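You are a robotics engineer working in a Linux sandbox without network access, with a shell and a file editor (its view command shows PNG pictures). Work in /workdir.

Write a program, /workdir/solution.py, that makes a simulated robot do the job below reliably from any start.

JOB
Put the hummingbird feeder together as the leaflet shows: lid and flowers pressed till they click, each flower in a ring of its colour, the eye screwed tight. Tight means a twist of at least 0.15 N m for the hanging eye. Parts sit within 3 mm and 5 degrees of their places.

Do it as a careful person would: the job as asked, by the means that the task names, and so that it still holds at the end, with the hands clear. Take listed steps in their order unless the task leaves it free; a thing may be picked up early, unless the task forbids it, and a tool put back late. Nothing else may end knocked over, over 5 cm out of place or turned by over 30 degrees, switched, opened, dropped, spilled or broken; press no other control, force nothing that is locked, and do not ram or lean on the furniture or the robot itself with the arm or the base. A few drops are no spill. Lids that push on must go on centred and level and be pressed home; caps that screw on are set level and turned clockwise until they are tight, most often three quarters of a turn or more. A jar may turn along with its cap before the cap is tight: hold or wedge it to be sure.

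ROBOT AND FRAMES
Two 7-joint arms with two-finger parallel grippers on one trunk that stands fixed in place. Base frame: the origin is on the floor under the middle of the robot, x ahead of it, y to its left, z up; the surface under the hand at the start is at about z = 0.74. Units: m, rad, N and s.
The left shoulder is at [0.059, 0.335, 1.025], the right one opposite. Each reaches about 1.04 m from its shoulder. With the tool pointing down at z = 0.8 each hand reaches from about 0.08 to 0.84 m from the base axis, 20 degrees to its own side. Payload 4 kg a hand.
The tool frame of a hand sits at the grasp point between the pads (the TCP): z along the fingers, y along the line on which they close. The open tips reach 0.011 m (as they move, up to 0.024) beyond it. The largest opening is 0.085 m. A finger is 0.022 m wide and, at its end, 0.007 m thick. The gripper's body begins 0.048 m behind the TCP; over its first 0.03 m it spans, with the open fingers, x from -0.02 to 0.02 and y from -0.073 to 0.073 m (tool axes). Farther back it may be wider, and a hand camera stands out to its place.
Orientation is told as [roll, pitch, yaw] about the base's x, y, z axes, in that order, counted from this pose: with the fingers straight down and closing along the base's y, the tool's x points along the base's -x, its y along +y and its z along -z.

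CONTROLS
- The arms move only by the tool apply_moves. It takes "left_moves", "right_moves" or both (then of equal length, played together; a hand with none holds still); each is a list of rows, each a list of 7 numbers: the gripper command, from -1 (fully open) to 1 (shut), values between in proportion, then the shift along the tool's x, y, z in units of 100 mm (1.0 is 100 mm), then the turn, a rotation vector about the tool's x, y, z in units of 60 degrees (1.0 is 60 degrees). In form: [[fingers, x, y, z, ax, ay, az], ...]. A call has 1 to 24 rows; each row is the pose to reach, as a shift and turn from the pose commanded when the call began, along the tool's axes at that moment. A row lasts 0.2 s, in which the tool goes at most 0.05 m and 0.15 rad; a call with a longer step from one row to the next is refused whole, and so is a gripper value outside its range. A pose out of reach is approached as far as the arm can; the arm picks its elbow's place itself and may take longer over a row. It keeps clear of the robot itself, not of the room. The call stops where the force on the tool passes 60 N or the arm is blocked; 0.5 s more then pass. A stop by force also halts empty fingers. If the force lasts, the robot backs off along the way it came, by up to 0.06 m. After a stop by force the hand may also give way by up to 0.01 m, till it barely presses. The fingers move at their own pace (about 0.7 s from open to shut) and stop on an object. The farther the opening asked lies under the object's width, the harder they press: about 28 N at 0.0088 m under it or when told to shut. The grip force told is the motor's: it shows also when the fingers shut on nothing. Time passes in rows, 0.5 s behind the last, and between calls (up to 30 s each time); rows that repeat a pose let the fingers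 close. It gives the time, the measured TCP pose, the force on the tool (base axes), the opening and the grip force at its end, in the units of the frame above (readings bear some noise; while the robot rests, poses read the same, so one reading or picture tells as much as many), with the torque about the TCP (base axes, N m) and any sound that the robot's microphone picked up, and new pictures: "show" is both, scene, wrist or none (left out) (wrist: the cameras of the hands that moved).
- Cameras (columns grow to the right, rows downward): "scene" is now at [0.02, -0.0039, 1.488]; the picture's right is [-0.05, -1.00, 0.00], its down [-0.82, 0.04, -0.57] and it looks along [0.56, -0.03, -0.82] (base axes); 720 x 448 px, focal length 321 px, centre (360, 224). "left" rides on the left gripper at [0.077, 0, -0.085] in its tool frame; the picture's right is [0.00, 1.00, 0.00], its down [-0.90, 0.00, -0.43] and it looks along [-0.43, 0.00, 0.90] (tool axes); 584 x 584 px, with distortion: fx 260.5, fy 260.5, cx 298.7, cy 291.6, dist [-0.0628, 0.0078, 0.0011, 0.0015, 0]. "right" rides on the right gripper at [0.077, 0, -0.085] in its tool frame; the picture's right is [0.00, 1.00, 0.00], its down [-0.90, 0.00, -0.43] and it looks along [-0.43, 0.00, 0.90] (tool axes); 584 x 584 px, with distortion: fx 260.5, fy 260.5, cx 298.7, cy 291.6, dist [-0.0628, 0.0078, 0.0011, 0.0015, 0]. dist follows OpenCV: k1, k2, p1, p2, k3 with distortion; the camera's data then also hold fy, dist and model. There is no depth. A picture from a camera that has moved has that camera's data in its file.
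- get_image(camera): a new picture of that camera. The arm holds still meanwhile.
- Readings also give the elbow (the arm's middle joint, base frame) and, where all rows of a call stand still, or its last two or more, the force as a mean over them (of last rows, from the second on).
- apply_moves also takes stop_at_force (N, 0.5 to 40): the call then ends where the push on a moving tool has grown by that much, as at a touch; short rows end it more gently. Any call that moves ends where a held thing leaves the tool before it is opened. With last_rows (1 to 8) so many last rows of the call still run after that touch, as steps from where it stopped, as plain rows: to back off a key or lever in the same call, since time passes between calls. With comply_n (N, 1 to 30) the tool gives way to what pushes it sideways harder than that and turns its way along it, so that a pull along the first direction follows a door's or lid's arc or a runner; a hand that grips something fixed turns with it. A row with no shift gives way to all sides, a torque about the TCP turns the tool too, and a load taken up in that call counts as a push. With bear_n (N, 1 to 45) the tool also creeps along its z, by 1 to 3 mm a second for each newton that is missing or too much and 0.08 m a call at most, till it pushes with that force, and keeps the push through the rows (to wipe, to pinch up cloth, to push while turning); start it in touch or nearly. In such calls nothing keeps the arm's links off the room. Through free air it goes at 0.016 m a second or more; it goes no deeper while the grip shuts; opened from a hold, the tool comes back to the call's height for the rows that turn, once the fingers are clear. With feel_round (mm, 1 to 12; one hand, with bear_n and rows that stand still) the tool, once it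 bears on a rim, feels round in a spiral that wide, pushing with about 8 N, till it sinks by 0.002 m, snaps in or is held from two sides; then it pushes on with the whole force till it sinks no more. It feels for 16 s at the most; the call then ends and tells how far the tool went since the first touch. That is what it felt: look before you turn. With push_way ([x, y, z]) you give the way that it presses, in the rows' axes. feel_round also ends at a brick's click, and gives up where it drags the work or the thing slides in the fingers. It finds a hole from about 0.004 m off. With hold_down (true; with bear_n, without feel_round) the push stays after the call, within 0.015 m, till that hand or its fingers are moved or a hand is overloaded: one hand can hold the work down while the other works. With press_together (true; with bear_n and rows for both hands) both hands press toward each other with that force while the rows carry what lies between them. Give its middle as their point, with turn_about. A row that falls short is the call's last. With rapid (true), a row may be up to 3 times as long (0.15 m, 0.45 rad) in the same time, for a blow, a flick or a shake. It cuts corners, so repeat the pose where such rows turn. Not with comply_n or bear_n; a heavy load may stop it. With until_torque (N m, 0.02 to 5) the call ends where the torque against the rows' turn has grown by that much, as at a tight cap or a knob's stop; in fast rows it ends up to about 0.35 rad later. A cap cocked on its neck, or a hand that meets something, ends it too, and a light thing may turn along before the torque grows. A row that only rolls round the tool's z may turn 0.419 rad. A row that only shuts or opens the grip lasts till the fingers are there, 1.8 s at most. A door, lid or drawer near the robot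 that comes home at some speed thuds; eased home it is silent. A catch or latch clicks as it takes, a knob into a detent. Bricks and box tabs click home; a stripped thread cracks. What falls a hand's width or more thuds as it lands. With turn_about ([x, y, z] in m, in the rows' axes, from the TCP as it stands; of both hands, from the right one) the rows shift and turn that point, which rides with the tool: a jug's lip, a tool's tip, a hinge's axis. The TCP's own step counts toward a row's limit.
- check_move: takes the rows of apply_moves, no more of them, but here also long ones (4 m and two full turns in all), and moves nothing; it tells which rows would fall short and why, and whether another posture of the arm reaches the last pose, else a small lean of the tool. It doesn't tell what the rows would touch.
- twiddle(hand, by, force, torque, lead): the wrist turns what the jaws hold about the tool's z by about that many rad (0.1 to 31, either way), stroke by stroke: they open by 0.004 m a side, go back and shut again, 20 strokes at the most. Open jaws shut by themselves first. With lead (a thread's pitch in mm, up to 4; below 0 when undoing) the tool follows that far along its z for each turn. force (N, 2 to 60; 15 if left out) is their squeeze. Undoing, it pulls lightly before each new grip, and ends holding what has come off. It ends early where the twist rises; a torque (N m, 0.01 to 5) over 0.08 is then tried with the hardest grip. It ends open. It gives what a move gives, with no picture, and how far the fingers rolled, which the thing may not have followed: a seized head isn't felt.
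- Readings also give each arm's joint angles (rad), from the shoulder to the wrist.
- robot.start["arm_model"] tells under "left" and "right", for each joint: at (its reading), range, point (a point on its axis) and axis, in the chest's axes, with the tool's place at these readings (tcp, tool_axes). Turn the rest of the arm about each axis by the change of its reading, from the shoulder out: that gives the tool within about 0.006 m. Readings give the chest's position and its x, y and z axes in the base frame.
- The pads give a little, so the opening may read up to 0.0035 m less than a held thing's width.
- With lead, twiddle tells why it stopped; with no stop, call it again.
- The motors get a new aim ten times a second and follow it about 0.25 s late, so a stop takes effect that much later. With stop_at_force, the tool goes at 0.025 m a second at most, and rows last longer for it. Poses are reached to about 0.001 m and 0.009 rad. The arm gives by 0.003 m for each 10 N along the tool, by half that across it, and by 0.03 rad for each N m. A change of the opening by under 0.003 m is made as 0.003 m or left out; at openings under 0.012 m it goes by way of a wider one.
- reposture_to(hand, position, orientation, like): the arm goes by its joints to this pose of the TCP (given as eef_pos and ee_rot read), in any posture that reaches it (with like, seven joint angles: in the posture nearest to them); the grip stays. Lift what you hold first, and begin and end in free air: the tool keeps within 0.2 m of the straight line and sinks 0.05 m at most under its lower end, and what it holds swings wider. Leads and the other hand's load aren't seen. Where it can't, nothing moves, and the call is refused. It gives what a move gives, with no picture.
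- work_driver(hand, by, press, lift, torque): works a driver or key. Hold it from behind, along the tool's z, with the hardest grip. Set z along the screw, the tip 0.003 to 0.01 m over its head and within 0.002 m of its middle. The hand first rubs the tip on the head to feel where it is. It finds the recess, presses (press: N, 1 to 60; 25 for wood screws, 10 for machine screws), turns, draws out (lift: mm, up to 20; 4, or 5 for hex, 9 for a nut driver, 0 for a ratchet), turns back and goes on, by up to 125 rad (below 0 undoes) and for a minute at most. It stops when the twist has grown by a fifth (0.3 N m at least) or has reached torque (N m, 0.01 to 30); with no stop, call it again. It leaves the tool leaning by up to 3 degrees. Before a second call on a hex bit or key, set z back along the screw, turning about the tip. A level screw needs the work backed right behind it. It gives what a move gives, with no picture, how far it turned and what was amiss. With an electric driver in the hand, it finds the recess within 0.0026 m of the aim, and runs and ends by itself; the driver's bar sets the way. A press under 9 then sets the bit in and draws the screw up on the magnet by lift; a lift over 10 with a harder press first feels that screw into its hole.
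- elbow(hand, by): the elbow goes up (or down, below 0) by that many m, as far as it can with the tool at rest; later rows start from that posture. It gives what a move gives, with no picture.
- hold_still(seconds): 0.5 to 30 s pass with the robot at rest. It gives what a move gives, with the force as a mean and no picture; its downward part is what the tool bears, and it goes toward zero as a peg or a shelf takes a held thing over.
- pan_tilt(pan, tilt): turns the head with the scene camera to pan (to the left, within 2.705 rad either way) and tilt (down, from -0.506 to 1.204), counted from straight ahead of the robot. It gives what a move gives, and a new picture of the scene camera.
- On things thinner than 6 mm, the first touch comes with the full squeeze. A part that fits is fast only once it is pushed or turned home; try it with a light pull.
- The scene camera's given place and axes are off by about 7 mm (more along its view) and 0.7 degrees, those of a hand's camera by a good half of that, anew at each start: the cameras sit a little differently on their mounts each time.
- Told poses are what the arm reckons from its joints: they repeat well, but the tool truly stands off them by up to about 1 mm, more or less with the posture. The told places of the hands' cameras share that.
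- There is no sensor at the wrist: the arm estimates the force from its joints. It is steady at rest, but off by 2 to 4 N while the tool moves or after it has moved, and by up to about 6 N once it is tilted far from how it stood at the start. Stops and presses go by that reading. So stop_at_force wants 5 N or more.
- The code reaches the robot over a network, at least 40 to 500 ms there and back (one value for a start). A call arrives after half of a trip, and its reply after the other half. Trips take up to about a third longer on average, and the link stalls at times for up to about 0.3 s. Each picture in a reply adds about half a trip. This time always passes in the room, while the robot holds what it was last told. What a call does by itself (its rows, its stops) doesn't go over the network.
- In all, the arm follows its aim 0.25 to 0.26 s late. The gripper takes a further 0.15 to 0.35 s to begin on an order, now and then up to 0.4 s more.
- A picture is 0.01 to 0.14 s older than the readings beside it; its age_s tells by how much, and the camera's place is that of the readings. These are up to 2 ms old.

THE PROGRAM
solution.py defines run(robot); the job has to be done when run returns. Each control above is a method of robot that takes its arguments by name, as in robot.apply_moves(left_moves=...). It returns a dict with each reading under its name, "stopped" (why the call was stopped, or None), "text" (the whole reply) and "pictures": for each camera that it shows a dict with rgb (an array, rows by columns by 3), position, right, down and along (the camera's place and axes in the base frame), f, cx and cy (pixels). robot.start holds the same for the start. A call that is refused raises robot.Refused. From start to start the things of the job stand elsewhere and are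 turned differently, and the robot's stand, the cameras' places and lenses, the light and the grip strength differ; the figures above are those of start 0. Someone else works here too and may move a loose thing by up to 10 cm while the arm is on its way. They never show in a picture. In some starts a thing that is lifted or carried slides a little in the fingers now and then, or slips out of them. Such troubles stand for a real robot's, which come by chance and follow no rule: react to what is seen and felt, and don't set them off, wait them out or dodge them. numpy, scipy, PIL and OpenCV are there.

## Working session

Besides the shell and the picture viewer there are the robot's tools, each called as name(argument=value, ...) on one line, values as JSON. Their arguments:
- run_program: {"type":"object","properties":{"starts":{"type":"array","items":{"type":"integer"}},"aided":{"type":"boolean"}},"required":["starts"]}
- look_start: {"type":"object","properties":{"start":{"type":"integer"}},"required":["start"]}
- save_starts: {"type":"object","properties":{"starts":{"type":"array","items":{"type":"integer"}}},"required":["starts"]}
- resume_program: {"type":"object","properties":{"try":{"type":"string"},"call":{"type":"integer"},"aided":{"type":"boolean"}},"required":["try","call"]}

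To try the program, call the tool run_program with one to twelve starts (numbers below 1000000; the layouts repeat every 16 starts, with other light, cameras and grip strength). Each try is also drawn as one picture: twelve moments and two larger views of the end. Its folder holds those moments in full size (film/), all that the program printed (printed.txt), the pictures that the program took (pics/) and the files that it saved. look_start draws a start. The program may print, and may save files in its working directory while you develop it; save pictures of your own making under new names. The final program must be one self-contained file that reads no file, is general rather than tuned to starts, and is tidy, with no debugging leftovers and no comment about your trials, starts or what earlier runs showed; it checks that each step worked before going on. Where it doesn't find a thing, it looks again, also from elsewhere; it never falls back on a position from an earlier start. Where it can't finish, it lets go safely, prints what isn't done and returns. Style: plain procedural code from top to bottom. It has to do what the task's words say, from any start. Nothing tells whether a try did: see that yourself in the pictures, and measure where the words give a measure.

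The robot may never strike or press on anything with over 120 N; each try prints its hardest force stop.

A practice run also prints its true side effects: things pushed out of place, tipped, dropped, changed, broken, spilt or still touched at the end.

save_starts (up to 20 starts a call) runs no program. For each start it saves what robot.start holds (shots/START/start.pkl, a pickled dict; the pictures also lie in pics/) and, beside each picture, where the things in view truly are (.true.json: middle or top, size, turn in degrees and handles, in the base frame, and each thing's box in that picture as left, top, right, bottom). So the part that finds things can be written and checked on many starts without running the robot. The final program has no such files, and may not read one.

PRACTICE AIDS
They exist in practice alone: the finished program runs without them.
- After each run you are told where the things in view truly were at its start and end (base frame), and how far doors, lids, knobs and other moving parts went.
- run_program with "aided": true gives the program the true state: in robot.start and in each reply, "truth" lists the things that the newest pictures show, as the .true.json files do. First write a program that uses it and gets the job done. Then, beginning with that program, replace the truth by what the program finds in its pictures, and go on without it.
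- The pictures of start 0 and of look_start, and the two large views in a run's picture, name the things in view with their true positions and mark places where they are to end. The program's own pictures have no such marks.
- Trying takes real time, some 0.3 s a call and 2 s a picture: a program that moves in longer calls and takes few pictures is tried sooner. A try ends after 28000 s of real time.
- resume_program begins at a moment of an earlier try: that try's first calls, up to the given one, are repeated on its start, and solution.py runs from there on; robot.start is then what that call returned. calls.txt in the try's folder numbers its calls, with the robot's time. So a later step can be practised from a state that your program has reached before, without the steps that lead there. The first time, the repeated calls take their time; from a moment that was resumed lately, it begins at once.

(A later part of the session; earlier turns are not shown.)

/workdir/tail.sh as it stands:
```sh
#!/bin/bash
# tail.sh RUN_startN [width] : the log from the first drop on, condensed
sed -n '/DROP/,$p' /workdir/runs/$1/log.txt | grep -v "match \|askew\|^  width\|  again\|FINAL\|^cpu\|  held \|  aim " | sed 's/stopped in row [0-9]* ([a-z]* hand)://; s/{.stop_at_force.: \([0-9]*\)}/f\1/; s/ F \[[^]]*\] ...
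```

run_program(starts=[0,1,2,3,4,5,6,7])

```text
start 0: the program ran to its end; ended at 1443 s after 660 calls; force stops 0; side effects: none; picture: runs/043_start0/film.png
truly, at the start (base frame, m): feeder dish middle [0.507, 0.003, 0.8], turned -112.0 degrees; perch ring middle [0.556, -0.292, 0.746], turned -13.0 degrees; spacer tube middle [0.72, 0.039, 0.757], turned -150.0 degrees; ant moat middle [0.758, -0.244, 0.752], turned 132.0 degrees; red feeder lid middle [0.423, 0.205, 0.752], turned -12.0 degrees; yellow feeder flower middle [0.707, -0.045, 0.752], turned -5.0 degrees; white feeder flower middle [0.62, 0.186, 0.752], turned -42.0 degrees; yellow feeder flower middle [0.652, -0.054, 0.752], turned 109.0 degrees; white feeder flower middle [0.57, 0.258, 0.752], turned 76.0 degrees; yellow feeder flower middle [0.659, 0.313, 0.752], turned 57.0 degrees; white feeder flower middle [0.742, -0.16, 0.752], turned -108.0 degrees; hanging eye middle [0.501, -0.127, 0.749], turned -176.0 degrees; flower rack middle [0.71, 0.17, 0.748], turned -90.0 degrees; thumb nut middle [0.6, -0.5, 0.747], turned -90.0 degrees; leaflet middle [0.929, -0.04, 0.873], turned -90.0 degrees
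truly, at the end (base frame, m): feeder dish middle [0.511, 0.001, 0.8], turned -113.0 degrees; perch ring middle [0.512, 0.001, 0.782], turned -121.0 degrees; spacer tube middle [0.72, 0.039, 0.757], turned -150.0 degrees; ant moat middle [0.758, -0.244, 0.752], turned 132.0 degrees; red feeder lid middle [0.511, 0.001, 0.778], turned 119.0 degrees; yellow feeder flower middle [0.487, 0.045, 0.777], turned -65.0 degrees; white feeder flower middle [0.461, 0.001, 0.777], turned -43.0 degrees; yellow feeder flower middle [0.486, -0.042, 0.777], turned 168.0 degrees; white feeder flower middle [0.537, 0.044, 0.777], turned -74.0 degrees; yellow feeder flower middle [0.561, 0.001, 0.777], turned -124.0 degrees; white feeder flower middle [0.536, -0.042, 0.777], turned 12.0 degrees; hanging eye middle [0.501, -0.127, 0.749], turned -176.0 degrees; lamp crown middle [0.5, -0.525, 0.776], turned -90.0 degrees
4 troubles; stress complete perch drops left 0

start 1: the program ran to its end; ended at 1614 s after 824 calls; force stops 0; side effects: none; picture: runs/043_start1/film.png
truly, at the start (base frame, m): feeder dish middle [0.469, -0.045, 0.8], turned 148.0 degrees; perch ring middle [0.463, -0.291, 0.746], turned -156.0 degrees; spacer tube middle [0.705, -0.129, 0.757], turned -175.0 degrees; ant moat middle [0.683, -0.255, 0.752], turned 85.0 degrees; red feeder lid middle [0.466, 0.231, 0.752], turned 65.0 degrees; yellow feeder flower middle [0.636, -0.021, 0.752], turned -9.0 degrees; white feeder flower middle [0.677, 0.348, 0.752], turned -173.0 degrees; yellow feeder flower middle [0.653, -0.183, 0.752], turned -21.0 degrees; white feeder flower middle [0.616, 0.266, 0.752], turned -153.0 degrees; yellow feeder flower middle [0.563, 0.096, 0.752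], turned -35.0 degrees; white feeder flower middle [0.684, 0.024, 0.752], turned 155.0 degrees; hanging eye middle [0.68, -0.079, 0.749], turned 69.0 degrees; flower rack middle [0.71, 0.17, 0.748], turned -90.0 degrees
truly, at the end (base frame, m): feeder dish middle [0.456, -0.087, 0.8], turned 151.0 degrees; perch ring middle [0.463, -0.291, 0.746], turned -156.0 degrees; spacer tube middle [0.705, -0.129, 0.757], turned -175.0 degrees; ant moat middle [0.683, -0.255, 0.752], turned 85.0 degrees; red feeder lid middle [0.456, -0.087, 0.778], turned -177.0 degrees; yellow feeder flower middle [0.484, -0.129, 0.777], turned 113.0 degrees; white feeder flower middle [0.434, -0.132, 0.777], turned 71.0 degrees; yellow feeder flower middle [0.479, -0.043, 0.777], turned -92.0 degrees; white feeder flower middle [0.506, -0.084, 0.777], turned -128.0 degrees; yellow feeder flower middle [0.406, -0.09, 0.777], turned -52.0 degrees; white feeder flower middle [0.429, -0.045, 0.777], turned -162.0 degrees; hanging eye middle [0.68, -0.079, 0.749], turned 69.0 degrees; lamp crown middle [0.5, -0.525, 0.776], turned -90.0 degrees
6 troubles; stress complete white flower drops left 0

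start 2: the program ran to its end; ended at 797 s after 368 calls; force stops 0; side effects: none; picture: runs/043_start2/film.png
truly, at the start (base frame, m): feeder dish middle [0.488, -0.02, 0.8], turned -107.0 degrees; perch ring middle [0.367, -0.265, 0.746], turned 99.0 degrees; spacer tube middle [0.642, -0.112, 0.757], turned -8.0 degrees; ant moat middle [0.641, -0.214, 0.752], turned -129.0 degrees; red feeder lid middle [0.546, 0.243, 0.752], turned -26.0 degrees; yellow feeder flower middle [0.684, 0.299, 0.752], turned 151.0 degrees; white feeder flower middle [0.588, 0.103, 0.752], turned -91.0 degrees; yellow feeder flower middle [0.733, 0.063, 0.752], turned -79.0 degrees; white feeder flower middle [0.702, 0.383, 0.752], turned 63.0 degrees; yellow feeder flower middle [0.61, 0.0, 0.752], turned 71.0 degrees; white feeder flower middle [0.67, 0.056, 0.752], turned 147.0 degrees; hanging eye middle [0.76, -0.274, 0.749], turned 128.0 degrees; flower rack middle [0.71, 0.17, 0.748], turned -90.0 degrees
truly, at the end (base frame, m): feeder dish middle [0.488, -0.02, 0.8], turned -108.0 degrees; perch ring middle [0.367, -0.265, 0.746], turned 99.0 degrees; spacer tube middle [0.642, -0.112, 0.757], turned -8.0 degrees; ant moat middle [0.641, -0.214, 0.752], turned -129.0 degrees; red feeder lid middle [0.52, -0.058, 0.808], turned 61.0 degrees; yellow feeder flower middle [0.684, 0.299, 0.752], turned 151.0 degrees; white feeder flower middle [0.588, 0.103, 0.752], turned -91.0 degrees; yellow feeder flower middle [0.733, 0.063, 0.752], turned -79.0 degrees; white feeder flower middle [0.702, 0.383, 0.752], turned 63.0 degrees; yellow feeder flower middle [0.61, 0.0, 0.752], turned 71.0 degrees; white feeder flower middle [0.67, 0.056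, 0.752], turned 147.0 degrees; hanging eye middle [0.76, -0.274, 0.749], turned 128.0 degrees; lamp crown middle [0.5, -0.525, 0.776], turned -90.0 degrees
6 troubles; stress FAILED, Not done lid drops left 3

start 3: the program ran to its end; ended at 1087 s after 523 calls; force stops 0; side effects: hum lid was dropped, not set down; hum dish was dropped, not set down; picture: runs/043_start3/film.png
truly, at the start (base frame, m): feeder dish middle [0.508, 0.119, 0.8], turned -80.0 degrees; perch ring middle [0.463, -0.171, 0.746], turned 65.0 degrees; spacer tube middle [0.68, 0.153, 0.757], turned 29.0 degrees; ant moat middle [0.671, -0.199, 0.752], turned 154.0 degrees; red feeder lid middle [0.408, 0.312, 0.752], turned -16.0 degrees; yellow feeder flower middle [0.682, 0.008, 0.752], turned -43.0 degrees; white feeder flower middle [0.796, 0.271, 0.752], turned -105.0 degrees; yellow feeder flower middle [0.627, 0.281, 0.752], turned -79.0 degrees; white feeder flower middle [0.707, 0.105, 0.752], turned -168.0 degrees; yellow feeder flower middle [0.627, 0.137, 0.752], turned 81.0 degrees; white feeder flower middle [0.636, 0.088, 0.752], turned -150.0 degrees; hanging eye middle [0.73, -0.283, 0.749], turned 154.0 degrees; flower rack middle [0.71, 0.27, 0.748], turned -90.0 degrees
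truly, at the end (base frame, m): feeder dish middle [0.622, 0.119, 0.8], turned -102.0 degrees; perch ring middle [0.463, -0.171, 0.746], turned 65.0 degrees; spacer tube middle [0.773, 0.137, 0.757], turned 147.0 degrees; ant moat middle [0.671, -0.199, 0.752], turned 154.0 degrees; red feeder lid middle [0.622, 0.119, 0.779], turned -156.0 degrees; yellow feeder flower middle [0.682, 0.008, 0.752], turned -43.0 degrees; white feeder flower middle [0.796, 0.271, 0.752], turned -105.0 degrees; yellow feeder flower middle [0.627, 0.281, 0.752], turned -79.0 degrees; white feeder flower middle [0.798, 0.09, 0.749], turned -75.0 degrees; yellow feeder flower middle [0.691, 0.16, 0.749], turned -144.0 degrees; white feeder flower middle [0.8, 0.042, 0.752], turned -21.0 degrees; hanging eye middle [0.73, -0.283, 0.749], turned 154.0 degrees; lamp crown middle [0.5, -0.425, 0.776], turned -90.0 degrees; lamp tank middle [0.55, -0.62, 0.831], turned -90.0 degrees
11 troubles; stress FAILED, Not done lid drops left 0

start 4: the program ran to its end; ended at 803 s after 331 calls; force stops 0; side effects: hum lid was dropped, not set down; picture: runs/043_start4/film.png
truly, at the start (base frame, m): feeder dish middle [0.5, -0.03, 0.8], turned 115.0 degrees; perch ring middle [0.56, -0.287, 0.746], turned 174.0 degrees; spacer tube middle [0.773, -0.4, 0.757], turned -82.0 degrees; ant moat middle [0.763, -0.17, 0.752], turned 51.0 degrees; red feeder lid middle [0.408, 0.244, 0.752], turned -110.0 degrees; yellow feeder flower middle [0.798, 0.193, 0.752], turned 21.0 degrees; white feeder flower middle [0.635, 0.057, 0.752], turned -21.0 degrees; yellow feeder flower middle [0.718, -0.027, 0.752], turned -91.0 degrees; white feeder flower middle [0.778, -0.076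, 0.752], turned -56.0 degrees; yellow feeder flower middle [0.699, 0.353, 0.752], turned -40.0 degrees; white feeder flower middle [0.599, 0.253, 0.752], turned -163.0 degrees; hanging eye middle [0.683, -0.096, 0.749], turned 91.0 degrees; flower rack middle [0.71, 0.17, 0.748], turned -90.0 degrees; lamp crown middle [0.5, -0.525, 0.776], turned -90.0 degrees; thumb nut middle [0.6, -0.5, 0.747], turned -90.0 degrees
truly, at the end (base frame, m): feeder dish middle [0.5, -0.03, 0.8], turned 115.0 degrees; perch ring middle [0.56, -0.288, 0.746], turned 174.0 degrees; spacer tube middle [0.773, -0.4, 0.757], turned -82.0 degrees; ant moat middle [0.763, -0.17, 0.752], turned 51.0 degrees; red feeder lid middle [0.5, -0.03, 0.778], turned -15.0 degrees; yellow feeder flower middle [0.798, 0.193, 0.752], turned 21.0 degrees; white feeder flower middle [0.653, 0.079, 0.753], turned -45.0 degrees; yellow feeder flower middle [0.718, -0.027, 0.752], turned -91.0 degrees; white feeder flower middle [0.778, -0.076, 0.752], turned -56.0 degrees; yellow feeder flower middle [0.699, 0.353, 0.752], turned -40.0 degrees; white feeder flower middle [0.599, 0.253, 0.752], turned -163.0 degrees; hanging eye middle [0.683, -0.096, 0.749], turned 91.0 degrees; lamp crown middle [0.5, -0.525, 0.776], turned -90.0 degrees
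4 troubles; stress complete lid drops left 0

start 5: the program ran to its end; ended at 1497 s after 671 calls; force stops 0; side effects: none; picture: runs/043_start5/film.png
truly, at the start (base frame, m): feeder dish middle [0.455, 0.044, 0.8], turned 113.0 degrees; perch ring middle [0.559, -0.199, 0.746], turned 69.0 degrees; spacer tube middle [0.577, -0.017, 0.757], turned -80.0 degrees; ant moat middle [0.774, -0.243, 0.752], turned 5.0 degrees; red feeder lid middle [0.531, 0.253, 0.752], turned -170.0 degrees; yellow feeder flower middle [0.669, 0.071, 0.752], turned 84.0 degrees; white feeder flower middle [0.758, 0.143, 0.752], turned -109.0 degrees; yellow feeder flower middle [0.796, 0.368, 0.752], turned -124.0 degrees; white feeder flower middle [0.614, 0.095, 0.752], turned 76.0 degrees; yellow feeder flower middle [0.681, 0.233, 0.757], turned -92.0 degrees; white feeder flower middle [0.76, -0.065, 0.752], turned 25.0 degrees; hanging eye middle [0.645, -0.021, 0.749], turned 122.0 degrees; lamp crown middle [0.5, -0.425, 0.776], turned -90.0 degrees; thumb nut middle [0.6, -0.4, 0.747], turned -90.0 degrees; thumb nut middle [0.6, -0.47, 0.747], turned -90.0 degrees; sooty cracked globe middle [0.71, -0.46, 0.795], turned -90.0 degrees
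truly, at the end (base frame, m): feeder dish middle [0.455, 0.043, 0.8], turned 114.0 degrees; perch ring middle [0.455, 0.043, 0.782], turned -60.0 degrees; spacer tube middle [0.577, -0.017, 0.757], turned -80.0 degrees; ant moat middle [0.774, -0.243, 0.752], turned 5.0 degrees; red feeder lid middle [0.455, 0.043, 0.778], turned -60.0 degrees; yellow feeder flower middle [0.48, 0.086, 0.777], turned -35.0 degrees; white feeder flower middle [0.43, 0.086, 0.777], turned -170.0 degrees; yellow feeder flower middle [0.48, 0.0, 0.777], turned -18.0 degrees; white feeder flower middle [0.43, -0.001, 0.777], turned 121.0 degrees; yellow feeder flower middle [0.405, 0.042, 0.777], turned -76.0 degrees; white feeder flower middle [0.505, 0.043, 0.777], turned 176.0 degrees; hanging eye middle [0.645, -0.021, 0.749], turned 122.0 degrees; lamp crown middle [0.5, -0.425, 0.776], turned -90.0 degrees; lamp tank middle [0.55, -0.62, 0.831], turned -90.0 degrees
4 troubles; stress complete perch drops left 0

start 6: the program ran to its end; ended at 599 s after 264 calls; force stops 0; side effects: none; picture: runs/043_start6/film.png
truly, at the start (base frame, m): feeder dish middle [0.466, 0.143, 0.8], turned -137.0 degrees; perch ring middle [0.513, -0.079, 0.746], turned -92.0 degrees; spacer tube middle [0.732, 0.066, 0.757], turned 161.0 degrees; ant moat middle [0.751, -0.203, 0.752], turned -64.0 degrees; red feeder lid middle [0.509, 0.418, 0.752], turned -138.0 degrees; yellow feeder flower middle [0.604, 0.56, 0.752], turned -179.0 degrees; white feeder flower middle [0.685, 0.202, 0.752], turned 156.0 degrees; yellow feeder flower middle [0.772, 0.184, 0.752], turned -93.0 degrees; white feeder flower middle [0.787, 0.139, 0.752], turned -82.0 degrees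; yellow feeder flower middle [0.757, 0.01, 0.752], turned 141.0 degrees; white feeder flower middle [0.724, 0.147, 0.752], turned -132.0 degrees; hanging eye middle [0.625, 0.131, 0.749], turned -45.0 degrees; flower rack middle [0.71, 0.37, 0.748], turned -90.0 degrees; lamp crown middle [0.5, -0.325, 0.776], turned -90.0 degrees; thumb nut middle [0.6, -0.3, 0.747], turned -90.0 degrees; leaflet middle [0.929, 0.16, 0.873], turned -90.0 degrees
truly, at the end (base frame, m): feeder dish middle [0.464, 0.143, 0.8], turned -137.0 degrees; perch ring middle [0.513, -0.079, 0.746], turned -92.0 degrees; spacer tube middle [0.732, 0.066, 0.757], turned 161.0 degrees; ant moat middle [0.751, -0.203, 0.752], turned -64.0 degrees; red feeder lid middle [0.513, 0.132, 0.808], turned -41.0 degrees; yellow feeder flower middle [0.604, 0.56, 0.752], turned -179.0 degrees; white feeder flower middle [0.685, 0.202, 0.752], turned 156.0 degrees; yellow feeder flower middle [0.772, 0.184, 0.752], turned -93.0 degrees; white feeder flower middle [0.787, 0.139, 0.752], turned -82.0 degrees; yellow feeder flower middle [0.757, 0.01, 0.752], turned 141.0 degrees; white feeder flower middle [0.724, 0.147, 0.752], turned -132.0 degrees; hanging eye middle [0.625, 0.131, 0.749], turned -45.0 degrees; lamp tank middle [0.55, -0.52, 0.831], turned -90.0 degrees; lamp crown middle [0.5, -0.325, 0.776], turned -90.0 degrees; clear globe middle [0.505, -0.69, 0.795], turned -90.0 degrees
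6 troubles; stress FAILED, Not done lid drops left 3

start 7: the program ran to its end; ended at 1378 s after 677 calls; force stops 0; side effects: none; picture: runs/043_start7/film.png
truly, at the start (base frame, m): feeder dish middle [0.555, -0.04, 0.8], turned -90.0 degrees; perch ring middle [0.382, -0.26, 0.746], turned 113.0 degrees; spacer tube middle [0.755, -0.145, 0.757], turned 150.0 degrees; ant moat middle [0.695, 0.037, 0.752], turned -13.0 degrees; red feeder lid middle [0.376, 0.124, 0.752], turned 2.0 degrees; yellow feeder flower middle [0.781, 0.058, 0.752], turned -83.0 degrees; white feeder flower middle [0.677, -0.056, 0.752], turned 116.0 degrees; yellow feeder flower middle [0.52, 0.115, 0.752], turned -107.0 degrees; white feeder flower middle [0.593, 0.095, 0.752], turned 87.0 degrees; yellow feeder flower middle [0.696, 0.277, 0.752], turned 16.0 degrees; white feeder flower middle [0.704, -0.122, 0.752], turned -179.0 degrees; hanging eye middle [0.731, -0.251, 0.749], turned -167.0 degrees; flower rack middle [0.71, 0.17, 0.748], turned -90.0 degrees
truly, at the end (base frame, m): feeder dish middle [0.56, -0.042, 0.8], turned -90.0 degrees; perch ring middle [0.56, -0.043, 0.782], turned 150.0 degrees; spacer tube middle [0.755, -0.145, 0.757], turned 150.0 degrees; ant moat middle [0.695, 0.037, 0.752], turned -13.0 degrees; red feeder lid middle [0.56, -0.042, 0.778], turned 150.0 degrees; yellow feeder flower middle [0.56, -0.092, 0.777], turned -8.0 degrees; white feeder flower middle [0.517, -0.067, 0.777], turned 131.0 degrees; yellow feeder flower middle [0.517, -0.017, 0.777], turned -120.0 degrees; white feeder flower middle [0.56, 0.008, 0.777], turned -2.0 degrees; yellow feeder flower middle [0.603, -0.017, 0.777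], turned -134.0 degrees; white feeder flower middle [0.603, -0.067, 0.777], turned -43.0 degrees; hanging eye middle [0.731, -0.251, 0.749], turned -167.0 degrees; lamp crown middle [0.5, -0.525, 0.776], turned -90.0 degrees
4 troubles; stress complete perch drops left 0
```

```bash
cd /workdir && ls && wc -l src/*.py && ./tail.sh 043_start3 170 | head -120
```

```text
cam.py
cases.py
crop.py
dev.py
driver.py
drops.py
ed.py
h_strip.py
lastviews.py
lib.py
pic.py
pics
res.sh
runs
sheet.py
shots
sol_034.py
solution.py
src
src_031
src_033
src_037
src_041
start0
stress.py
summ.sh
t_aim.py
t_aim2.py
t_col.py
t_col2.py
t_crop.py
t_crop2.py
t_cues.py
t_ev.py
t_eye.py
t_false.py
t_false2.py
t_false3.py
t_gaps.py
t_heldperch.py
t_hold.py
t_hue.py
t_hue2.py
t_hue3.py
t_lean.py
t_list.py
t_maps.py
t_marks.py
t_match.py
t_moat.py
t_nut.py
t_onfeeder.py
t_perchz.py
t_plan.py
t_ports.py
t_reach.py
t_ref.py
t_shape.py
t_sp.py
t_sp2.py
t_sp3.py
t_spacer2.py
t_spacer_data.py
t_spokes.py
t_spokes2.py
t_spokes_data.py
t_spot.py
t_stray.py
t_stray2.py
t_table.py
t_well.py
tail.sh
   96 src/10_head.py
   60 src/20_geometry.py
   96 src/25_shapes.py
  228 src/30_arms.py
  194 src/40_pictures.py
  259 src/45_measuring.py
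  288 src/50_finding.py
  175 src/60_planning.py
  298 src/70_handling.py
  196 src/80_steps.py
 1890 total
  DROP ('lid', 'over', 0.10486568586717758, 0.3099305922387541) [0.4515 0.0188 0.921 ]
Trouble: the lid slipped out of the left hand.
== #82 t=184 lid
  survey  [('dish', 0.51, 0.12), ('lid', 0.46, 0.02), ('perch', 0.46, -0.17), ('eye', 0.72, -0.28), ('moat', 0.67, -0.2), ('yellow', 0.62, 0.14), ('white ', 0.71, 0.11), 
  examine True dish at [0.507 0.119 0.8  ] tilt 0 turn 0
  examine True lid at [0.456 0.023 0.77 ] tilt 14 turn 75
  pick left b-119 l25  0.028
  DROP ('lid', 'over', 0.10975396570037937, -0.2873411978661067) [0.4042 0.0602 0.9202]
    #136 292.1 apply l p [0.4041, 0.0599, 0.9202] w 0.0324 0.1   {'heard': 'thud'}
Trouble: the lid slipped out of the left hand.
== #138 t=295 lid
  survey  [('dish', 0.5, 0.12), ('lid', 0.41, 0.07), ('perch', 0.46, -0.17), ('eye', 0.72, -0.28), ('moat', 0.67, -0.2), ('yellow', 0.62, 0.14), ('white ', 0.71, 0.11), (
  examine True dish at [0.506 0.119 0.8  ] tilt 0 turn 0
  examine True lid at [0.407 0.066 0.77 ] tilt 14 turn -1
  pick left b-150 l25  0.028
     CARRY FAILED left False [0.4122 0.0687 0.9204] [ 0.3392 -0.0483  0.92  ] b-150 l25 b45 l38 [-0.009, 0.726, -0.7, 1.51, 0.052, 1.244, 2.004]
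      REFUSED reposture_to it found no way there; nothing moved {'position': [0.34, -0.05, 1.0], 'like': [0.96, 0.71, -0.65, 1.33, 0.87, 1.76, -2.44]} [-0.017, 0.639, -0.
  DROP ('lid', 'over', 0.1881873067109578, -0.5565211459766787) [ 0.3596 -0.0139  0.9184]
    #195 407.7 apply l p [0.36, -0.0138, 0.9185] w 0.0345 0.2   {'heard': 'thud'}
Trouble: the lid slipped out of the left hand.
== #197 t=410 lid
  survey  [('dish', 0.5, 0.12), ('lid', 0.37, -0.0), ('perch', 0.46, -0.17), ('eye', 0.72, -0.28), ('moat', 0.67, -0.2), ('yellow', 0.62, 0.14), ('white ', 0.71, 0.1), ('
  examine True dish at [0.506 0.119 0.8  ] tilt 0 turn 0
  examine True lid at [ 0.366 -0.005  0.753] tilt 0 turn 75
  pick left b-119 l38  0.028
    #243 506.3 apply l p [0.3712, 0.005, 0.9196] w 0.0 19.5   the held thing left the tool 
Trouble: the lid slipped out of the left hand.
== #243 t=506 lid
  survey  [('dish', 0.51, 0.12), ('lid', 0.36, 0.0), ('perch', 0.46, -0.17), ('eye', 0.72, -0.28), ('moat', 0.67, -0.2), ('white ', 0.71, 0.1), ('white ', 0.63, 0.09), ('
  examine True dish at [0.507 0.119 0.8  ] tilt 0 turn 0
  examine True lid at [ 0.364 -0.001  0.753] tilt 0 turn 77
  pick left b-133 l38  0.028
    #291 600.1 apply l p [0.3712, 0.0071, 0.9209] w 0.0 20.6   the held thing left the tool 
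Trouble: the lid slipped out of the left hand.
== #291 t=600 lid
  survey  [('dish', 0.5, 0.12), ('lid', 0.36, 0.0), ('perch', 0.46, -0.17), ('eye', 0.72, -0.28), ('moat', 0.67, -0.2), ('white ', 0.71, 0.11), ('white ', 0.63, 0.09), ('
  examine True dish at [0.507 0.119 0.8  ] tilt 0 turn 0
  examine True lid at [0.361 0.003 0.753] tilt 1 turn 77
  pick left b-132 l38  0.028
     CARRY FAILED left False [0.3697 0.0109 0.9204] [ 0.3394 -0.0483  0.92  ] b-132 l38 b45 l38 [-0.068, 0.738, -0.733, 1.669, -0.222, 1.035, 1.888]
      REFUSED reposture_to it found no way there; nothing moved {'position': [0.34, -0.05, 1.0], 'like': [0.96, 0.71, -0.65, 1.33, 0.87, 1.76, -2.44]} [-0.093, 0.627, -0.
  DROP ('lid', 'over', 0.14135202991588103, 0.8915671994616514) [ 0.5813 -0.0023  0.9205]
    #346 707.0 apply l p [0.5811, -0.0025, 0.9204] w 0.034 0.1   {'heard': 'thud'}
Trouble: the lid slipped out of the left hand.
== #348 t=710 lid
  survey  [('dish', 0.51, 0.12), ('lid', 0.59, 0.01), ('perch', 0.46, -0.17), ('eye', 0.72, -0.28), ('moat', 0.67, -0.2), ('yellow', 0.62, 0.14), ('white ', 0.71, 0.11), 
  examine True dish at [0.506 0.119 0.8  ] tilt 0 turn 0
  examine True lid at [0.589 0.003 0.768] tilt 13 turn 15
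  pick left b-46 l26  0.028
    #408 829.5 apply l p [0.4992, 0.1113, 0.8171] w 0.0076 26.2 f7  FORCE 
Trouble: the lid slipped out of the left hand.
== #409 t=831 lid
    #423 873.4 apply l p [0.5966, 0.0995, 0.9944] w 0.0851 0.0   {'heard': 'thud'}
  survey  [('dish', 0.88, -0.55), ('lid', 0.62, 0.12), ('perch', 0.46, -0.17), ('eye', 0.72, -0.28), ('moat', 0.67, -0.2), ('yellow', 0.68, 0.01), ('spacer', 0.77, 0.13),
Trouble: the left arm finds no way there.
== #435 t=894 lid
  survey  [('dish', 0.88, 0.17), ('lid', 0.62, 0.13), ('perch', 0.46, -0.17), ('eye', 0.72, -0.28), ('moat', 0.67, -0.2), ('yellow', 0.68, 0.01), ('spacer', 0.77, 0.13), 
Trouble: the left arm finds no way there.
== #465 t=959 lid
  survey  [('dish', 0.88, 0.17), ('lid', 0.62, 0.13), ('perch', 0.46, -0.17), ('eye', 0.72, -0.28), ('white ', 0.79, 0.04), ('moat', 0.67, -0.2), ('yellow', 0.68, 0.01), 
Trouble: the left arm finds no way there.
== #495 t=1024 lid
  survey  [('dish', 0.88, -0.55), ('lid', 0.62, 0.13), ('perch', 0.46, -0.17), ('eye', 0.72, -0.28), ('white ', 0.79, 0.04), ('moat', 0.67, -0.2), ('yellow', 0.68, 0.01),
Trouble: the left arm finds no way there.
stress FAILED, Not done lid drops left 0
```

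```bash
cd /workdir && cat src/10_head.py src/20_geometry.py src/25_shapes.py src/30_arms.py
```

```text
"""Puts the hummingbird feeder together as its leaflet shows.

Order: lid, yellow flowers, white flowers, perch ring, spacer tube, ant moat, hanging eye.
Poses are 4x4 matrices in the base frame. A part's own frame has its origin in the middle
of its foot and its z along the axis that stands upright in the finished feeder.
"""
from collections import Counter
from itertools import cycle, product
from types import SimpleNamespace

import cv2
import numpy as np
from numpy.linalg import inv, norm
from scipy.optimize import least_squares, minimize
from scipy.spatial.transform import Rotation

HANDS = ("left", "right")
SIDE = {"left": 1.0, "right": -1.0}
OTHER = {"left": "right", "right": "left"}
UP = np.array([0.0, 0.0, 1.0])
TOOL_DOWN = np.diag([-1.0, 1.0, -1.0])
THIRD, SIXTH = 2 * np.pi / 3, np.pi / 3
ALL_ROUND = np.radians(np.arange(0, 360, 15))
# How far a measurement may move a pose: along x, y and z, and about them.
ANY_SHIFT, ANY_POSE = np.array([0.02, 0.02, 0.02, 0, 0, 0]), np.array([0.02, 0.02, 0.02, 0.05, 0.05, 0.3])

# The robot.
UPPER_ARM, FOREARM, WRIST_TO_TCP = 0.4208, 0.3143, 0.3095
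JOINT_LIMITS = np.array([3.05, 2.19, 3.05, 2.53, 3.05, 2.04, 3.05])
REACH = 0.715
LOWEST_ELBOW = 1.2  # well above anything that stands beside the table
FULL_OPENING = 0.085
GAPE, RELEASE = 0.018, 0.011  # how much wider than a part the fingers open to take it, and to let it go
CAMERA_IN_TOOL = np.array([0.077, 0.0, -0.085])
FULL_LEAN = 0.68  # at this lean the hand's camera looks straight down on what the fingers hold
CARRY_Z = 0.92  # a held part is clear of the rod and of everything on the table
TRAVEL_Z = 1.0  # so is a hand that swings by its joints
LOOKING_Z = 1.04  # the camera's height for a close look, with the hand clear of everything

# The feeder.
TABLE, TABLE_EDGE = 0.74, 0.2
LID_TOP = TABLE + 0.037
ROD_TOP = TABLE + 0.12
PORT_CIRCLE = 0.05
ROOM = 0.045  # how far the feeder is moved away from a part that it hems in
MOST_ASKEW = np.radians(3.5)
THREAD_PITCH = 0.00115
TIGHT = 0.35  # the twist that ends the screwing: well over the 0.15 N m asked, since it is only estimated
# Round edges that can be measured from above: their height on the part, and the radii between which they lie.
RING, DOT, DISH_RIM = (0.011, 0.0085, 0.012), (0.0215, 0.0005, 0.0035), (0.032, 0.069, 0.075)
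# The large parts as seen from above: their tone, the heights at which it may be, and the radii between which it lies.
LARGE = {"dish": ("white", [0.028], 0.03, 0.072), "lid": ("red", [0.011], 0.03, 0.075),
         "perch": ("dark", [0.004, 0.022, 0.042], 0.092, 0.099)}

# For each part: its tone and a round edge on top; the width that the fingers take, the height of their lowest
# corner and the ways they may face; the height of its seat over the table and how far above that it meets the rod
# or its hole; the force that clicks it home; and the tilts at which it can rest. A part that rests at a tilt with
# a grip given, as (height on its axis, width), is picked up there and passed to the other hand.
FLOWER = dict(mark=DOT, width=0.025, corner=0.0145, bearings=ALL_ROUND, seat=0.0245, entry=0.012, click=18,
              rests={0: None, 53: None, 90: (-0.0025, 0.008), 180: (0.0025, 0.008)})
PARTS = {kind: SimpleNamespace(**facts) for kind, facts in {
    "lid": dict(mark=(0.024, 0.0035, 0.0155), width=0.028, corner=0.013, bearings=ALL_ROUND,
                seat=0.026, entry=0.094, click=20, rests={0: None}),
    "yellow flower": dict(FLOWER, tone="yellow"),
    "white flower": dict(FLOWER, tone="white"),
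    "perch": dict(tone="dark", mark=(0.014, 0.014, 0.0205), width=0.038, corner=0.002,
                  bearings=SIXTH + THIRD * np.arange(3), seat=0.0365, entry=0.0135, click=0, rests={0: None}),
    "spacer": dict(tone="black", mark=(0.035, 0.0035, 0.0105), width=0.018, corner=0.016, bearings=ALL_ROUND,
                   seat=0.05, entry=0.07, click=0, rests={0: None, 90: (0.0, 0.018)}),
    "moat": dict(tone="red", mark=(0.024, 0.025, 0.0295), width=0.056, corner=0.008, bearings=ALL_ROUND,
                 seat=0.085, entry=0.035, click=0, rests={0: None, 90: (-0.005, 0.056), 180: (0.005, 0.056)}),
    "eye": dict(tone="yellow", mark=None, width=0.006, corner=0.024, bearings=np.array([0, np.pi]),
                seat=0.116, entry=0.004, click=0, rests={0: None, 108: (0.006, 0.026)}),
}.items()}
BORE = 10  # square mm of dark in a yellow disc that mark it as a thumb nut
STEPS = ["lid"] + 3 * ["yellow flower"] + 3 * ["white flower"] + ["perch", "spacer", "moat", "eye"]
TRIES = 8
FLOWERS = ("yellow flower", "white flower")

bot = SimpleNamespace()


class Trouble(Exception):
    """A step went wrong in a way that another attempt may put right."""


def tried(action, *arguments):
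    """Does the action, and tells what went wrong if something did. Returns whether it worked."""
    try:
        action(*arguments)
    except (Trouble, bot.robot.Refused) as trouble:
        print(f"Trouble: {trouble}.")
        return False
    return True


# ---------------------------------------------------------------- geometry

def frame(position=(0, 0, 0), rotvec=(0, 0, 0)):
    pose = np.eye(4)
    pose[:3, :3] = Rotation.from_rotvec(rotvec).as_matrix()
    pose[:3, 3] = position
    return pose


def shifted(pose, shift):
    return frame(shift) @ pose


def nudged(pose, change):
    """The pose after a shift and a turn about its own origin, both given along the base's axes."""
    return frame(pose[:3, 3] + change[:3], change[3:]) @ shifted(pose, -pose[:3, 3])


def apply(pose, points):
    return np.asarray(points) @ pose[:3, :3].T + pose[:3, 3]


def rotvec_of(pose):
    return Rotation.from_matrix(pose[:3, :3]).as_rotvec()


def heading(angle):
    return np.stack([np.cos(angle), np.sin(angle), np.zeros_like(angle)], axis=-1)


def bearing_of(vector):
    return np.arctan2(vector[1], vector[0])


def tilt_of(pose):
    return np.arccos(np.clip(pose[2, 2], -1, 1))


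def apart(a, b):
    """The level distance between two poses."""
    return norm(a[:2, 3] - b[:2, 3])


def wrapped(angle, period=2 * np.pi):
    return (angle + period / 2) % period - period / 2


def tool_pose(position, bearing, lean):
    """Fingers down, the camera's side toward the bearing, the wrist leaning away from that side."""
    return frame(position, bearing * UP) @ frame(rotvec=(0, -lean, 0)) @ frame(rotvec=(np.pi, 0, 0))


def camera_over(point, height, pose, back=0.0, left=0.0):
    """The pose with the same orientation that has the hand's camera at that height over the point,
    or drawn back from there toward the wrist, or to the left."""
    ahead = heading(bearing_of(pose[:3, 0]))
    camera = np.append(point[:2], height) - back * ahead + left * np.cross(UP, ahead)
    return shifted(pose, camera - apply(pose, CAMERA_IN_TOOL))


# ---------------------------------------------------------------- shapes

def turned(*profile):
    """Points on a convex solid of revolution, from (radius, height) pairs in mm."""
    rings = [radius * heading(np.linspace(0, 2 * np.pi, 10 + int(radius), endpoint=False)) + height * UP
             for radius, height in profile]
    return np.vstack(rings) / 1000


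def wire(path, radius):
    """Convex pieces of a wire that runs through the points of the path, all in mm."""
    ball = np.vstack([turned((radius, 0), (0.7 * radius, 0.7 * radius), (0.7 * radius, -0.7 * radius)),
                      np.outer([radius, -radius], UP) / 1000])[::2]
    return [np.vstack([ball + a / 1000, ball + b / 1000]) for a, b in zip(path, path[1:])]


# Each part as a list of convex pieces.
FLOWER_SHAPE = [turned((10, 12.5), (13.7, 19), (13.7, 25)), turned((2.5, 0), (4, 3), (4, 12))]
EYE_LOOP = wire(13.3 * heading(np.linspace(0, 2 * np.pi, 13))[:, [0, 2, 1]] + 31 * UP, 2.8)
PERCH_RIM = wire(96 * heading(np.linspace(0, 2 * np.pi, 37)) + 2.5 * UP, 2.5)
PERCH_SPOKES = [wire(np.outer(np.linspace(21, 96, 16), heading(k * THIRD)) + 2.5 * UP, 2.5) for k in range(3)]
SHAPES = {
    "dish": [turned((64, 0), (72, 32)), turned(*[(3.5, height) for height in range(30, 121, 6)])],
    "lid": [turned((14, 11), (14, 24)), turned((76, 0), (76, 11))],
    "yellow flower": FLOWER_SHAPE,
    "white flower": FLOWER_SHAPE,
    "perch": sum(PERCH_SPOKES, [turned((19, 0), (19, 14))] + PERCH_RIM),
    "perch's rim": PERCH_RIM,
    "spacer": [turned((9, 0), (9, 12), (9, 24), (9, 35))],
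    "moat": [turned((28, 0), (28, 12), (28, 24))],
    "eye": [turned((13, 0), (13, 16))] + EYE_LOOP,
    "eye's top": [turned((13, 15), (13, 16))] + EYE_LOOP,
}


def points_of(kind, pose):
    return apply(pose, np.vstack(SHAPES[kind]))


def middle_of(kind, pose):
    points = points_of(kind, pose)
    return (points.min(axis=0) + points.max(axis=0)) / 2


def resting(kind, place, tilt=0.0, turn=0.0):
    """The pose of a part that rests at that tilt, with its middle over the place and its lowest point on it."""
    pose = frame(rotvec=turn * UP) @ frame(rotvec=(tilt, 0, 0))
    return shifted(pose, place - np.append(middle_of(kind, pose)[:2], points_of(kind, pose)[:, 2].min()))


def ports_of(lid, height):
    """The middles of the lid's six ports; the even ones have the yellow rings."""
    return apply(lid, PORT_CIRCLE * heading(SIXTH * np.arange(6)) + height * UP)


def port_at(pose):
    """The port nearest to a pose that is given in the lid's own frame."""
    return int(np.rint(bearing_of(pose[:3, 3]) / SIXTH)) % 6


def finger_reach(opening):
    """How far the finger tips lie beyond the TCP."""
    return np.sqrt(0.05715 ** 2 - (opening / 2 - 0.0049) ** 2) - 0.0325


def hand_boxes(opening):
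    """The hand as boxes in the tool frame, each as its lowest and its highest corner."""
    pad, tip = opening / 2, finger_reach(opening)
    finger = np.array([[[-0.011, pad, tip - 0.015], [0.011, pad + 0.009, tip]],
                       [[-0.011, pad, tip - 0.037], [0.011, pad + 0.014, tip - 0.015]],
                       [[-0.02, pad - 0.004, -0.048], [0.02, pad + 0.04, tip - 0.036]]])
    body = np.array([[[-0.02, -0.073, -0.1], [0.02, 0.073, -0.048]],
                     [[-0.058, -0.02, -0.118], [-0.02, 0.02, -0.082]],
                     [[0.03, -0.014, -0.118], [0.096, 0.014, -0.085]],
                     [[0.03, -0.046, -0.17], [0.075, 0.046, -0.135]],
                     [[-0.042, -0.042, -0.36], [0.042, 0.042, -0.1]]])
    return np.sort(np.concatenate([finger, finger * [1, -1, 1], body]), axis=1)


def box_points(boxes, count):
    shares = np.stack(np.meshgrid(*[np.linspace(0, 1, count)] * 3), axis=-1).reshape(-1, 3)
    return boxes[:, :1] + shares * (boxes[:, 1:] - boxes[:, :1])


def hand_points(pose, opening):
    return apply(pose, box_points(hand_boxes(opening), 4).reshape(-1, 3))


def clearance(pose, opening, obstacles):
    """The least distance between the hand and the obstacles' points."""
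    near = apply(inv(pose), obstacles[norm(obstacles - apply(pose, [0, 0, -0.06]), axis=1) < 0.16])
    boxes = hand_boxes(opening)
    beyond = np.maximum(np.maximum(boxes[:, :1] - near, near - boxes[:, 1:]), 0)
    return np.sqrt(np.sum(beyond ** 2, axis=2).min(initial=1.0))


# ---------------------------------------------------------------- arms

def shoulder(hand):
    return np.array([0.059, 0.335 * SIDE[hand], 1.025])


def outward(hand, point):
    return bearing_of(point - shoulder(hand))


def shoulder_to_wrist(hand, pose):
    return apply(pose, [0, 0, -WRIST_TO_TCP]) - shoulder(hand)


def nearer_hand(point):
    return "left" if point[1] > -0.02 else "right"


def zyz_angles(rotations):
    return np.stack([np.arctan2(rotations[:, 1, 2], rotations[:, 0, 2]),
                     np.arccos(np.clip(rotations[:, 2, 2], -1, 1)),
                     np.arctan2(rotations[:, 2, 1], -rotations[:, 2, 0])], axis=1)


def postures(hand, pose):
    """Joint angles that reach the pose, for several swings of the elbow, with a cost for each: infinite where the
    pose is out of reach. The wrist always bends the same way, since it can't be flipped over with a load."""
    swings = np.radians([5, 15, 25, 35, 45, 55])
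    line = shoulder_to_wrist(hand, pose)
    span = norm(line)
    if not 0.27 < span < REACH:
        return np.zeros((len(swings), 7)), np.full(len(swings), np.inf)
    along = line / span
    across = np.cross(UP, along) / norm(along[:2])
    to_elbow = (UPPER_ARM ** 2 - FOREARM ** 2 + span ** 2) / (2 * span)
    bulge = np.outer(np.cos(swings), np.cross(along, across)) + np.outer(np.sin(swings), SIDE[hand] * across)
    elbows = to_elbow * along + np.sqrt(UPPER_ARM ** 2 - to_elbow ** 2) * bulge
    upper, fore, hinge = elbows / UPPER_ARM, (line - elbows) / FOREARM, np.cross(bulge, along)
    at_shoulder = zyz_angles(np.stack([np.cross(hinge, upper), hinge, upper], axis=2))
    at_elbow = np.arccos(np.sum(upper * fore, axis=1))
    at_wrist = zyz_angles(np.stack([np.cross(hinge, fore), hinge, fore], axis=1) @ pose[:3, :3] * [-1, -1, 1])
    side = SIDE[hand]
    joints = np.column_stack([at_shoulder, at_elbow, at_wrist]) * [-side, 1, side, 1, side, 1, side]
    spare = (JOINT_LIMITS - np.abs(joints)).min(axis=1)
    off_trunk = norm((shoulder(hand) + np.linspace(elbows, line, 4))[..., :2], axis=2).min(axis=0)
    cost = (np.maximum(0.7 - spare, 0) * 4 + np.maximum(0.6 - joints[:, 5], 0) * 3 + np.abs(swings - 0.4) * 0.5
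            + max(span - 0.66, 0) * 15 + np.maximum(0.28 - off_trunk, 0) * 25 + max(-0.45 - side * line[1], 0) * 15)
    return joints, np.where((spare > 0.15) & (off_trunk > 0.18), cost, np.inf)


def lifted(hand, pose):
    """The pose at travelling height, drawn in or pushed out as far as the arm needs there."""
    pose = shifted(pose, max(TRAVEL_Z - pose[2, 3], 0) * UP)
    line = shoulder_to_wrist(hand, pose)
    level = np.sqrt(np.clip(line @ line, 0.32 ** 2, 0.68 ** 2) - line[2] ** 2)
    return shifted(pose, (level - norm(line[:2])) * heading(bearing_of(line)))


def best_posture(hand, poses):
    """The cost of passing through the poses in one posture, and that posture's joint angles at the first."""
    joints, costs = zip(*(postures(hand, pose) for pose in poses))
    total = np.mean(costs, axis=0) + 0.3 * np.ptp(joints, axis=0).max(axis=1) ** 2
    return total.min(), joints[0][total.argmin()]


def effort(hand, *poses):
    """The cost of coming down from travelling height through the poses; infinite if the arm can't."""
    return best_posture(hand, [lifted(hand, poses[0]), *poses])[0]


def pose_of(hand):
    pose = frame(bot.reply[hand + "_eef_pos"])
    pose[:3, :3] = Rotation.from_euler("xyz", bot.reply[hand + "_ee_rot"]).as_matrix() @ TOOL_DOWN
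    return pose


def width_of(hand):
    return bot.reply[hand + "_gripper_width"]


def twist_of(hand):
    return bot.reply[hand + "_ft_torque"][2]


def call(control, **arguments):
    """Works a control of the robot, and notices when a held part is lost."""
    bot.reply = getattr(bot.robot, control)(**arguments)
    bot.sounds += str(bot.reply.get("heard", ""))
    if bot.reply["stopped"]:
        bot.aim = {hand: pose_of(hand) for hand in HANDS}
    for hand, held in bot.held.items():
        if held and width_of(hand) < held.width / 2:
            bot.held[hand], bot.last_place = None, pose_of(hand)
            raise Trouble(f"the {held.kind} slipped out of the {hand} hand")
    return bot.reply


def play(hand, steps, **options):
    """Plays rows given as (shift, rotation vector) in the tool's axes. Returns why they stopped, if they did."""
    fingers = 1 - 2 * bot.opening[hand] / FULL_OPENING
    rows = [[float(v) for v in (fingers, *(shift * 10), *(turn / np.radians(60)))] for shift, turn in steps]
    return call("apply_moves", **{hand + "_moves": rows}, **options)["stopped"]


def rest(hand, rows=1, **options):
    return play(hand, [(np.zeros(3), np.zeros(3))] * rows, **options)


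def move(hand, target, step=0.04, swing=0.14, **options):
    """Moves the tool in a straight line. Returns why it stopped early, if it did."""
    while True:
        way = inv(bot.aim[hand]) @ target
        shift, turn = way[:3, 3], rotvec_of(way)
        count = int(max(norm(shift) / step, norm(turn) / swing)) + 1
        shares = np.minimum(np.arange(1, min(count + 1, 24) + 1) / count, 1)
        stopped = play(hand, [(shift * share, turn * share) for share in shares], **options)
        aim = bot.aim[hand] @ frame(shift * shares[-1], turn * shares[-1])
        gap = inv(aim) @ pose_of(hand)
        # Rows count from the commanded pose, which isn't told: it is tracked, and drawn toward the measured one.
        astray = stopped or norm(gap[:3, 3]) > 0.003 or norm(rotvec_of(gap)) > 0.03
        bot.aim[hand] = pose_of(hand) if astray else aim @ frame(gap[:3, 3] / 4, rotvec_of(gap) / 4)
        if stopped or shares[-1] == 1:
            return stopped


def off_by(hand, target):
    gap = inv(target) @ pose_of(hand)
    return max(norm(gap[:3, 3]), 0.05 * norm(rotvec_of(gap)))


def go(hand, target, tolerance=0.004, **options):
    """Moves through free air, and makes sure that the tool has arrived."""
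    for _ in range(3):
        if move(hand, target, **options):
            raise Trouble(f"the {hand} hand was stopped: {bot.reply['stopped']}")
        if off_by(hand, target) < tolerance:
            return
    if off_by(hand, target) > 0.004:
        raise Trouble(f"the {hand} hand fell short")


def set_opening(hand, opening):
    if bot.opening[hand] != min(opening, FULL_OPENING):
        bot.opening[hand] = min(opening, FULL_OPENING)
        rest(hand, 2)


def rise(hand):
    here = pose_of(hand)
    if here[2, 3] < CARRY_Z - 0.015:
        move(hand, shifted(here, (CARRY_Z - here[2, 3]) * UP))


def straight_way(hand, target):
    """Poses on a straight line to the target that the arm can follow, turning either way round; None if it can't."""
    here = pose_of(hand)
    short = wrapped(2 * np.arctan2(*Rotation.from_matrix((target @ inv(here))[:3, :3]).as_quat()[2:]))
    tipping = rotvec_of(inv(frame(rotvec=short * UP) @ here) @ target)
    for turn in (short, short - np.copysign(2 * np.pi, short)):
        change = np.append((target - here)[:3, 3], turn * UP)
        way = [nudged(here, share * change) @ frame(rotvec=share * tipping) for share in np.arange(1, 19) / 18]
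        joints, costs = zip(*(postures(hand, pose) for pose in way))
        now = np.broadcast_to(bot.reply[hand + "_joint angles"], joints[0].shape)
        smooth = np.abs(np.diff([now, *joints], axis=0)).max(axis=(0, 2)) < 1
        if np.any(smooth & np.isfinite(np.sum(costs, axis=0))):
            return way[2::3] if norm(tipping) > 0.7 else way[5::6] if abs(turn) > 1.2 else way[-1:]
    return None


def carry_to(hand, target):
    """Carries a load along a straight line, on which it stays upright and low. The elbow tends to sink as the wrist
    turns, and is raised again. Returns whether the tool has arrived."""
    for pose in straight_way(hand, target) or []:
        if move(hand, pose) or off_by(hand, pose) > 0.01:
            break
        if bot.reply[hand + "_elbow"][2] < LOWEST_ELBOW:
            call("elbow", hand=hand, by=LOWEST_ELBOW + 0.1 - bot.reply[hand + "_elbow"][2])
    return off_by(hand, target) < 0.01


def swing_to(hand, poses):
    """Brings the arm over the first of the poses, in a posture that suits them all. Returns whether it found a way."""
    via = lifted(hand, poses[0])
    cost, joints = best_posture(hand, [via, *poses])
    if not np.isfinite(cost):
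        return False
    if pose_of(hand)[2, 3] < TRAVEL_Z - 0.01:
        move(hand, lifted(hand, pose_of(hand)))
    orientation = Rotation.from_matrix(via[:3, :3] @ TOOL_DOWN).as_euler("xyz")
    try:
        call("reposture_to", hand=hand, position=via[:3, 3].tolist(), orientation=orientation.tolist(),
             like=joints.tolist())
    except bot.robot.Refused:
        return False
    bot.aim[hand] = pose_of(hand)
    return not bot.reply["stopped"]


def park(hand):
    """Takes an empty hand out of the way of the other."""
    place = tool_pose([0.27, 0.48 * SIDE[hand], 1.08], 0.35 * SIDE[hand], 0)
    if off_by(hand, place) > 0.02:
        rise(hand)
        swing_to(hand, [place])
        go(hand, place)


def travel_easiest(hand, ways, alone=True):
    """Of several ways, each an extra cost and a list of poses, takes the easiest that the arm finds, as far as its
    first pose, which lies above the things on the table. Returns that way's poses."""
    if alone:
        park(OTHER[hand])
    rise(hand)
    costs = [extra + effort(hand, *poses) for extra, poses in ways]
    ways = [ways[index][1] for index in np.argsort(costs)[:4] if np.isfinite(costs[index])]
    at_ease = [tool_pose([0.42, 0.2 * SIDE[hand], TRAVEL_Z], 0, 0)]
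    for poses in ways + [at_ease] + ways:
        if bot.held[hand] and carry_to(hand, poses[0]) or swing_to(hand, poses):
            go(hand, poses[0])
            if poses is not at_ease:
                return poses
    raise Trouble(f"the {hand} arm finds no way there")


def travel(hand, *poses, alone=True):
    travel_easiest(hand, [(0, poses)], alone)
```

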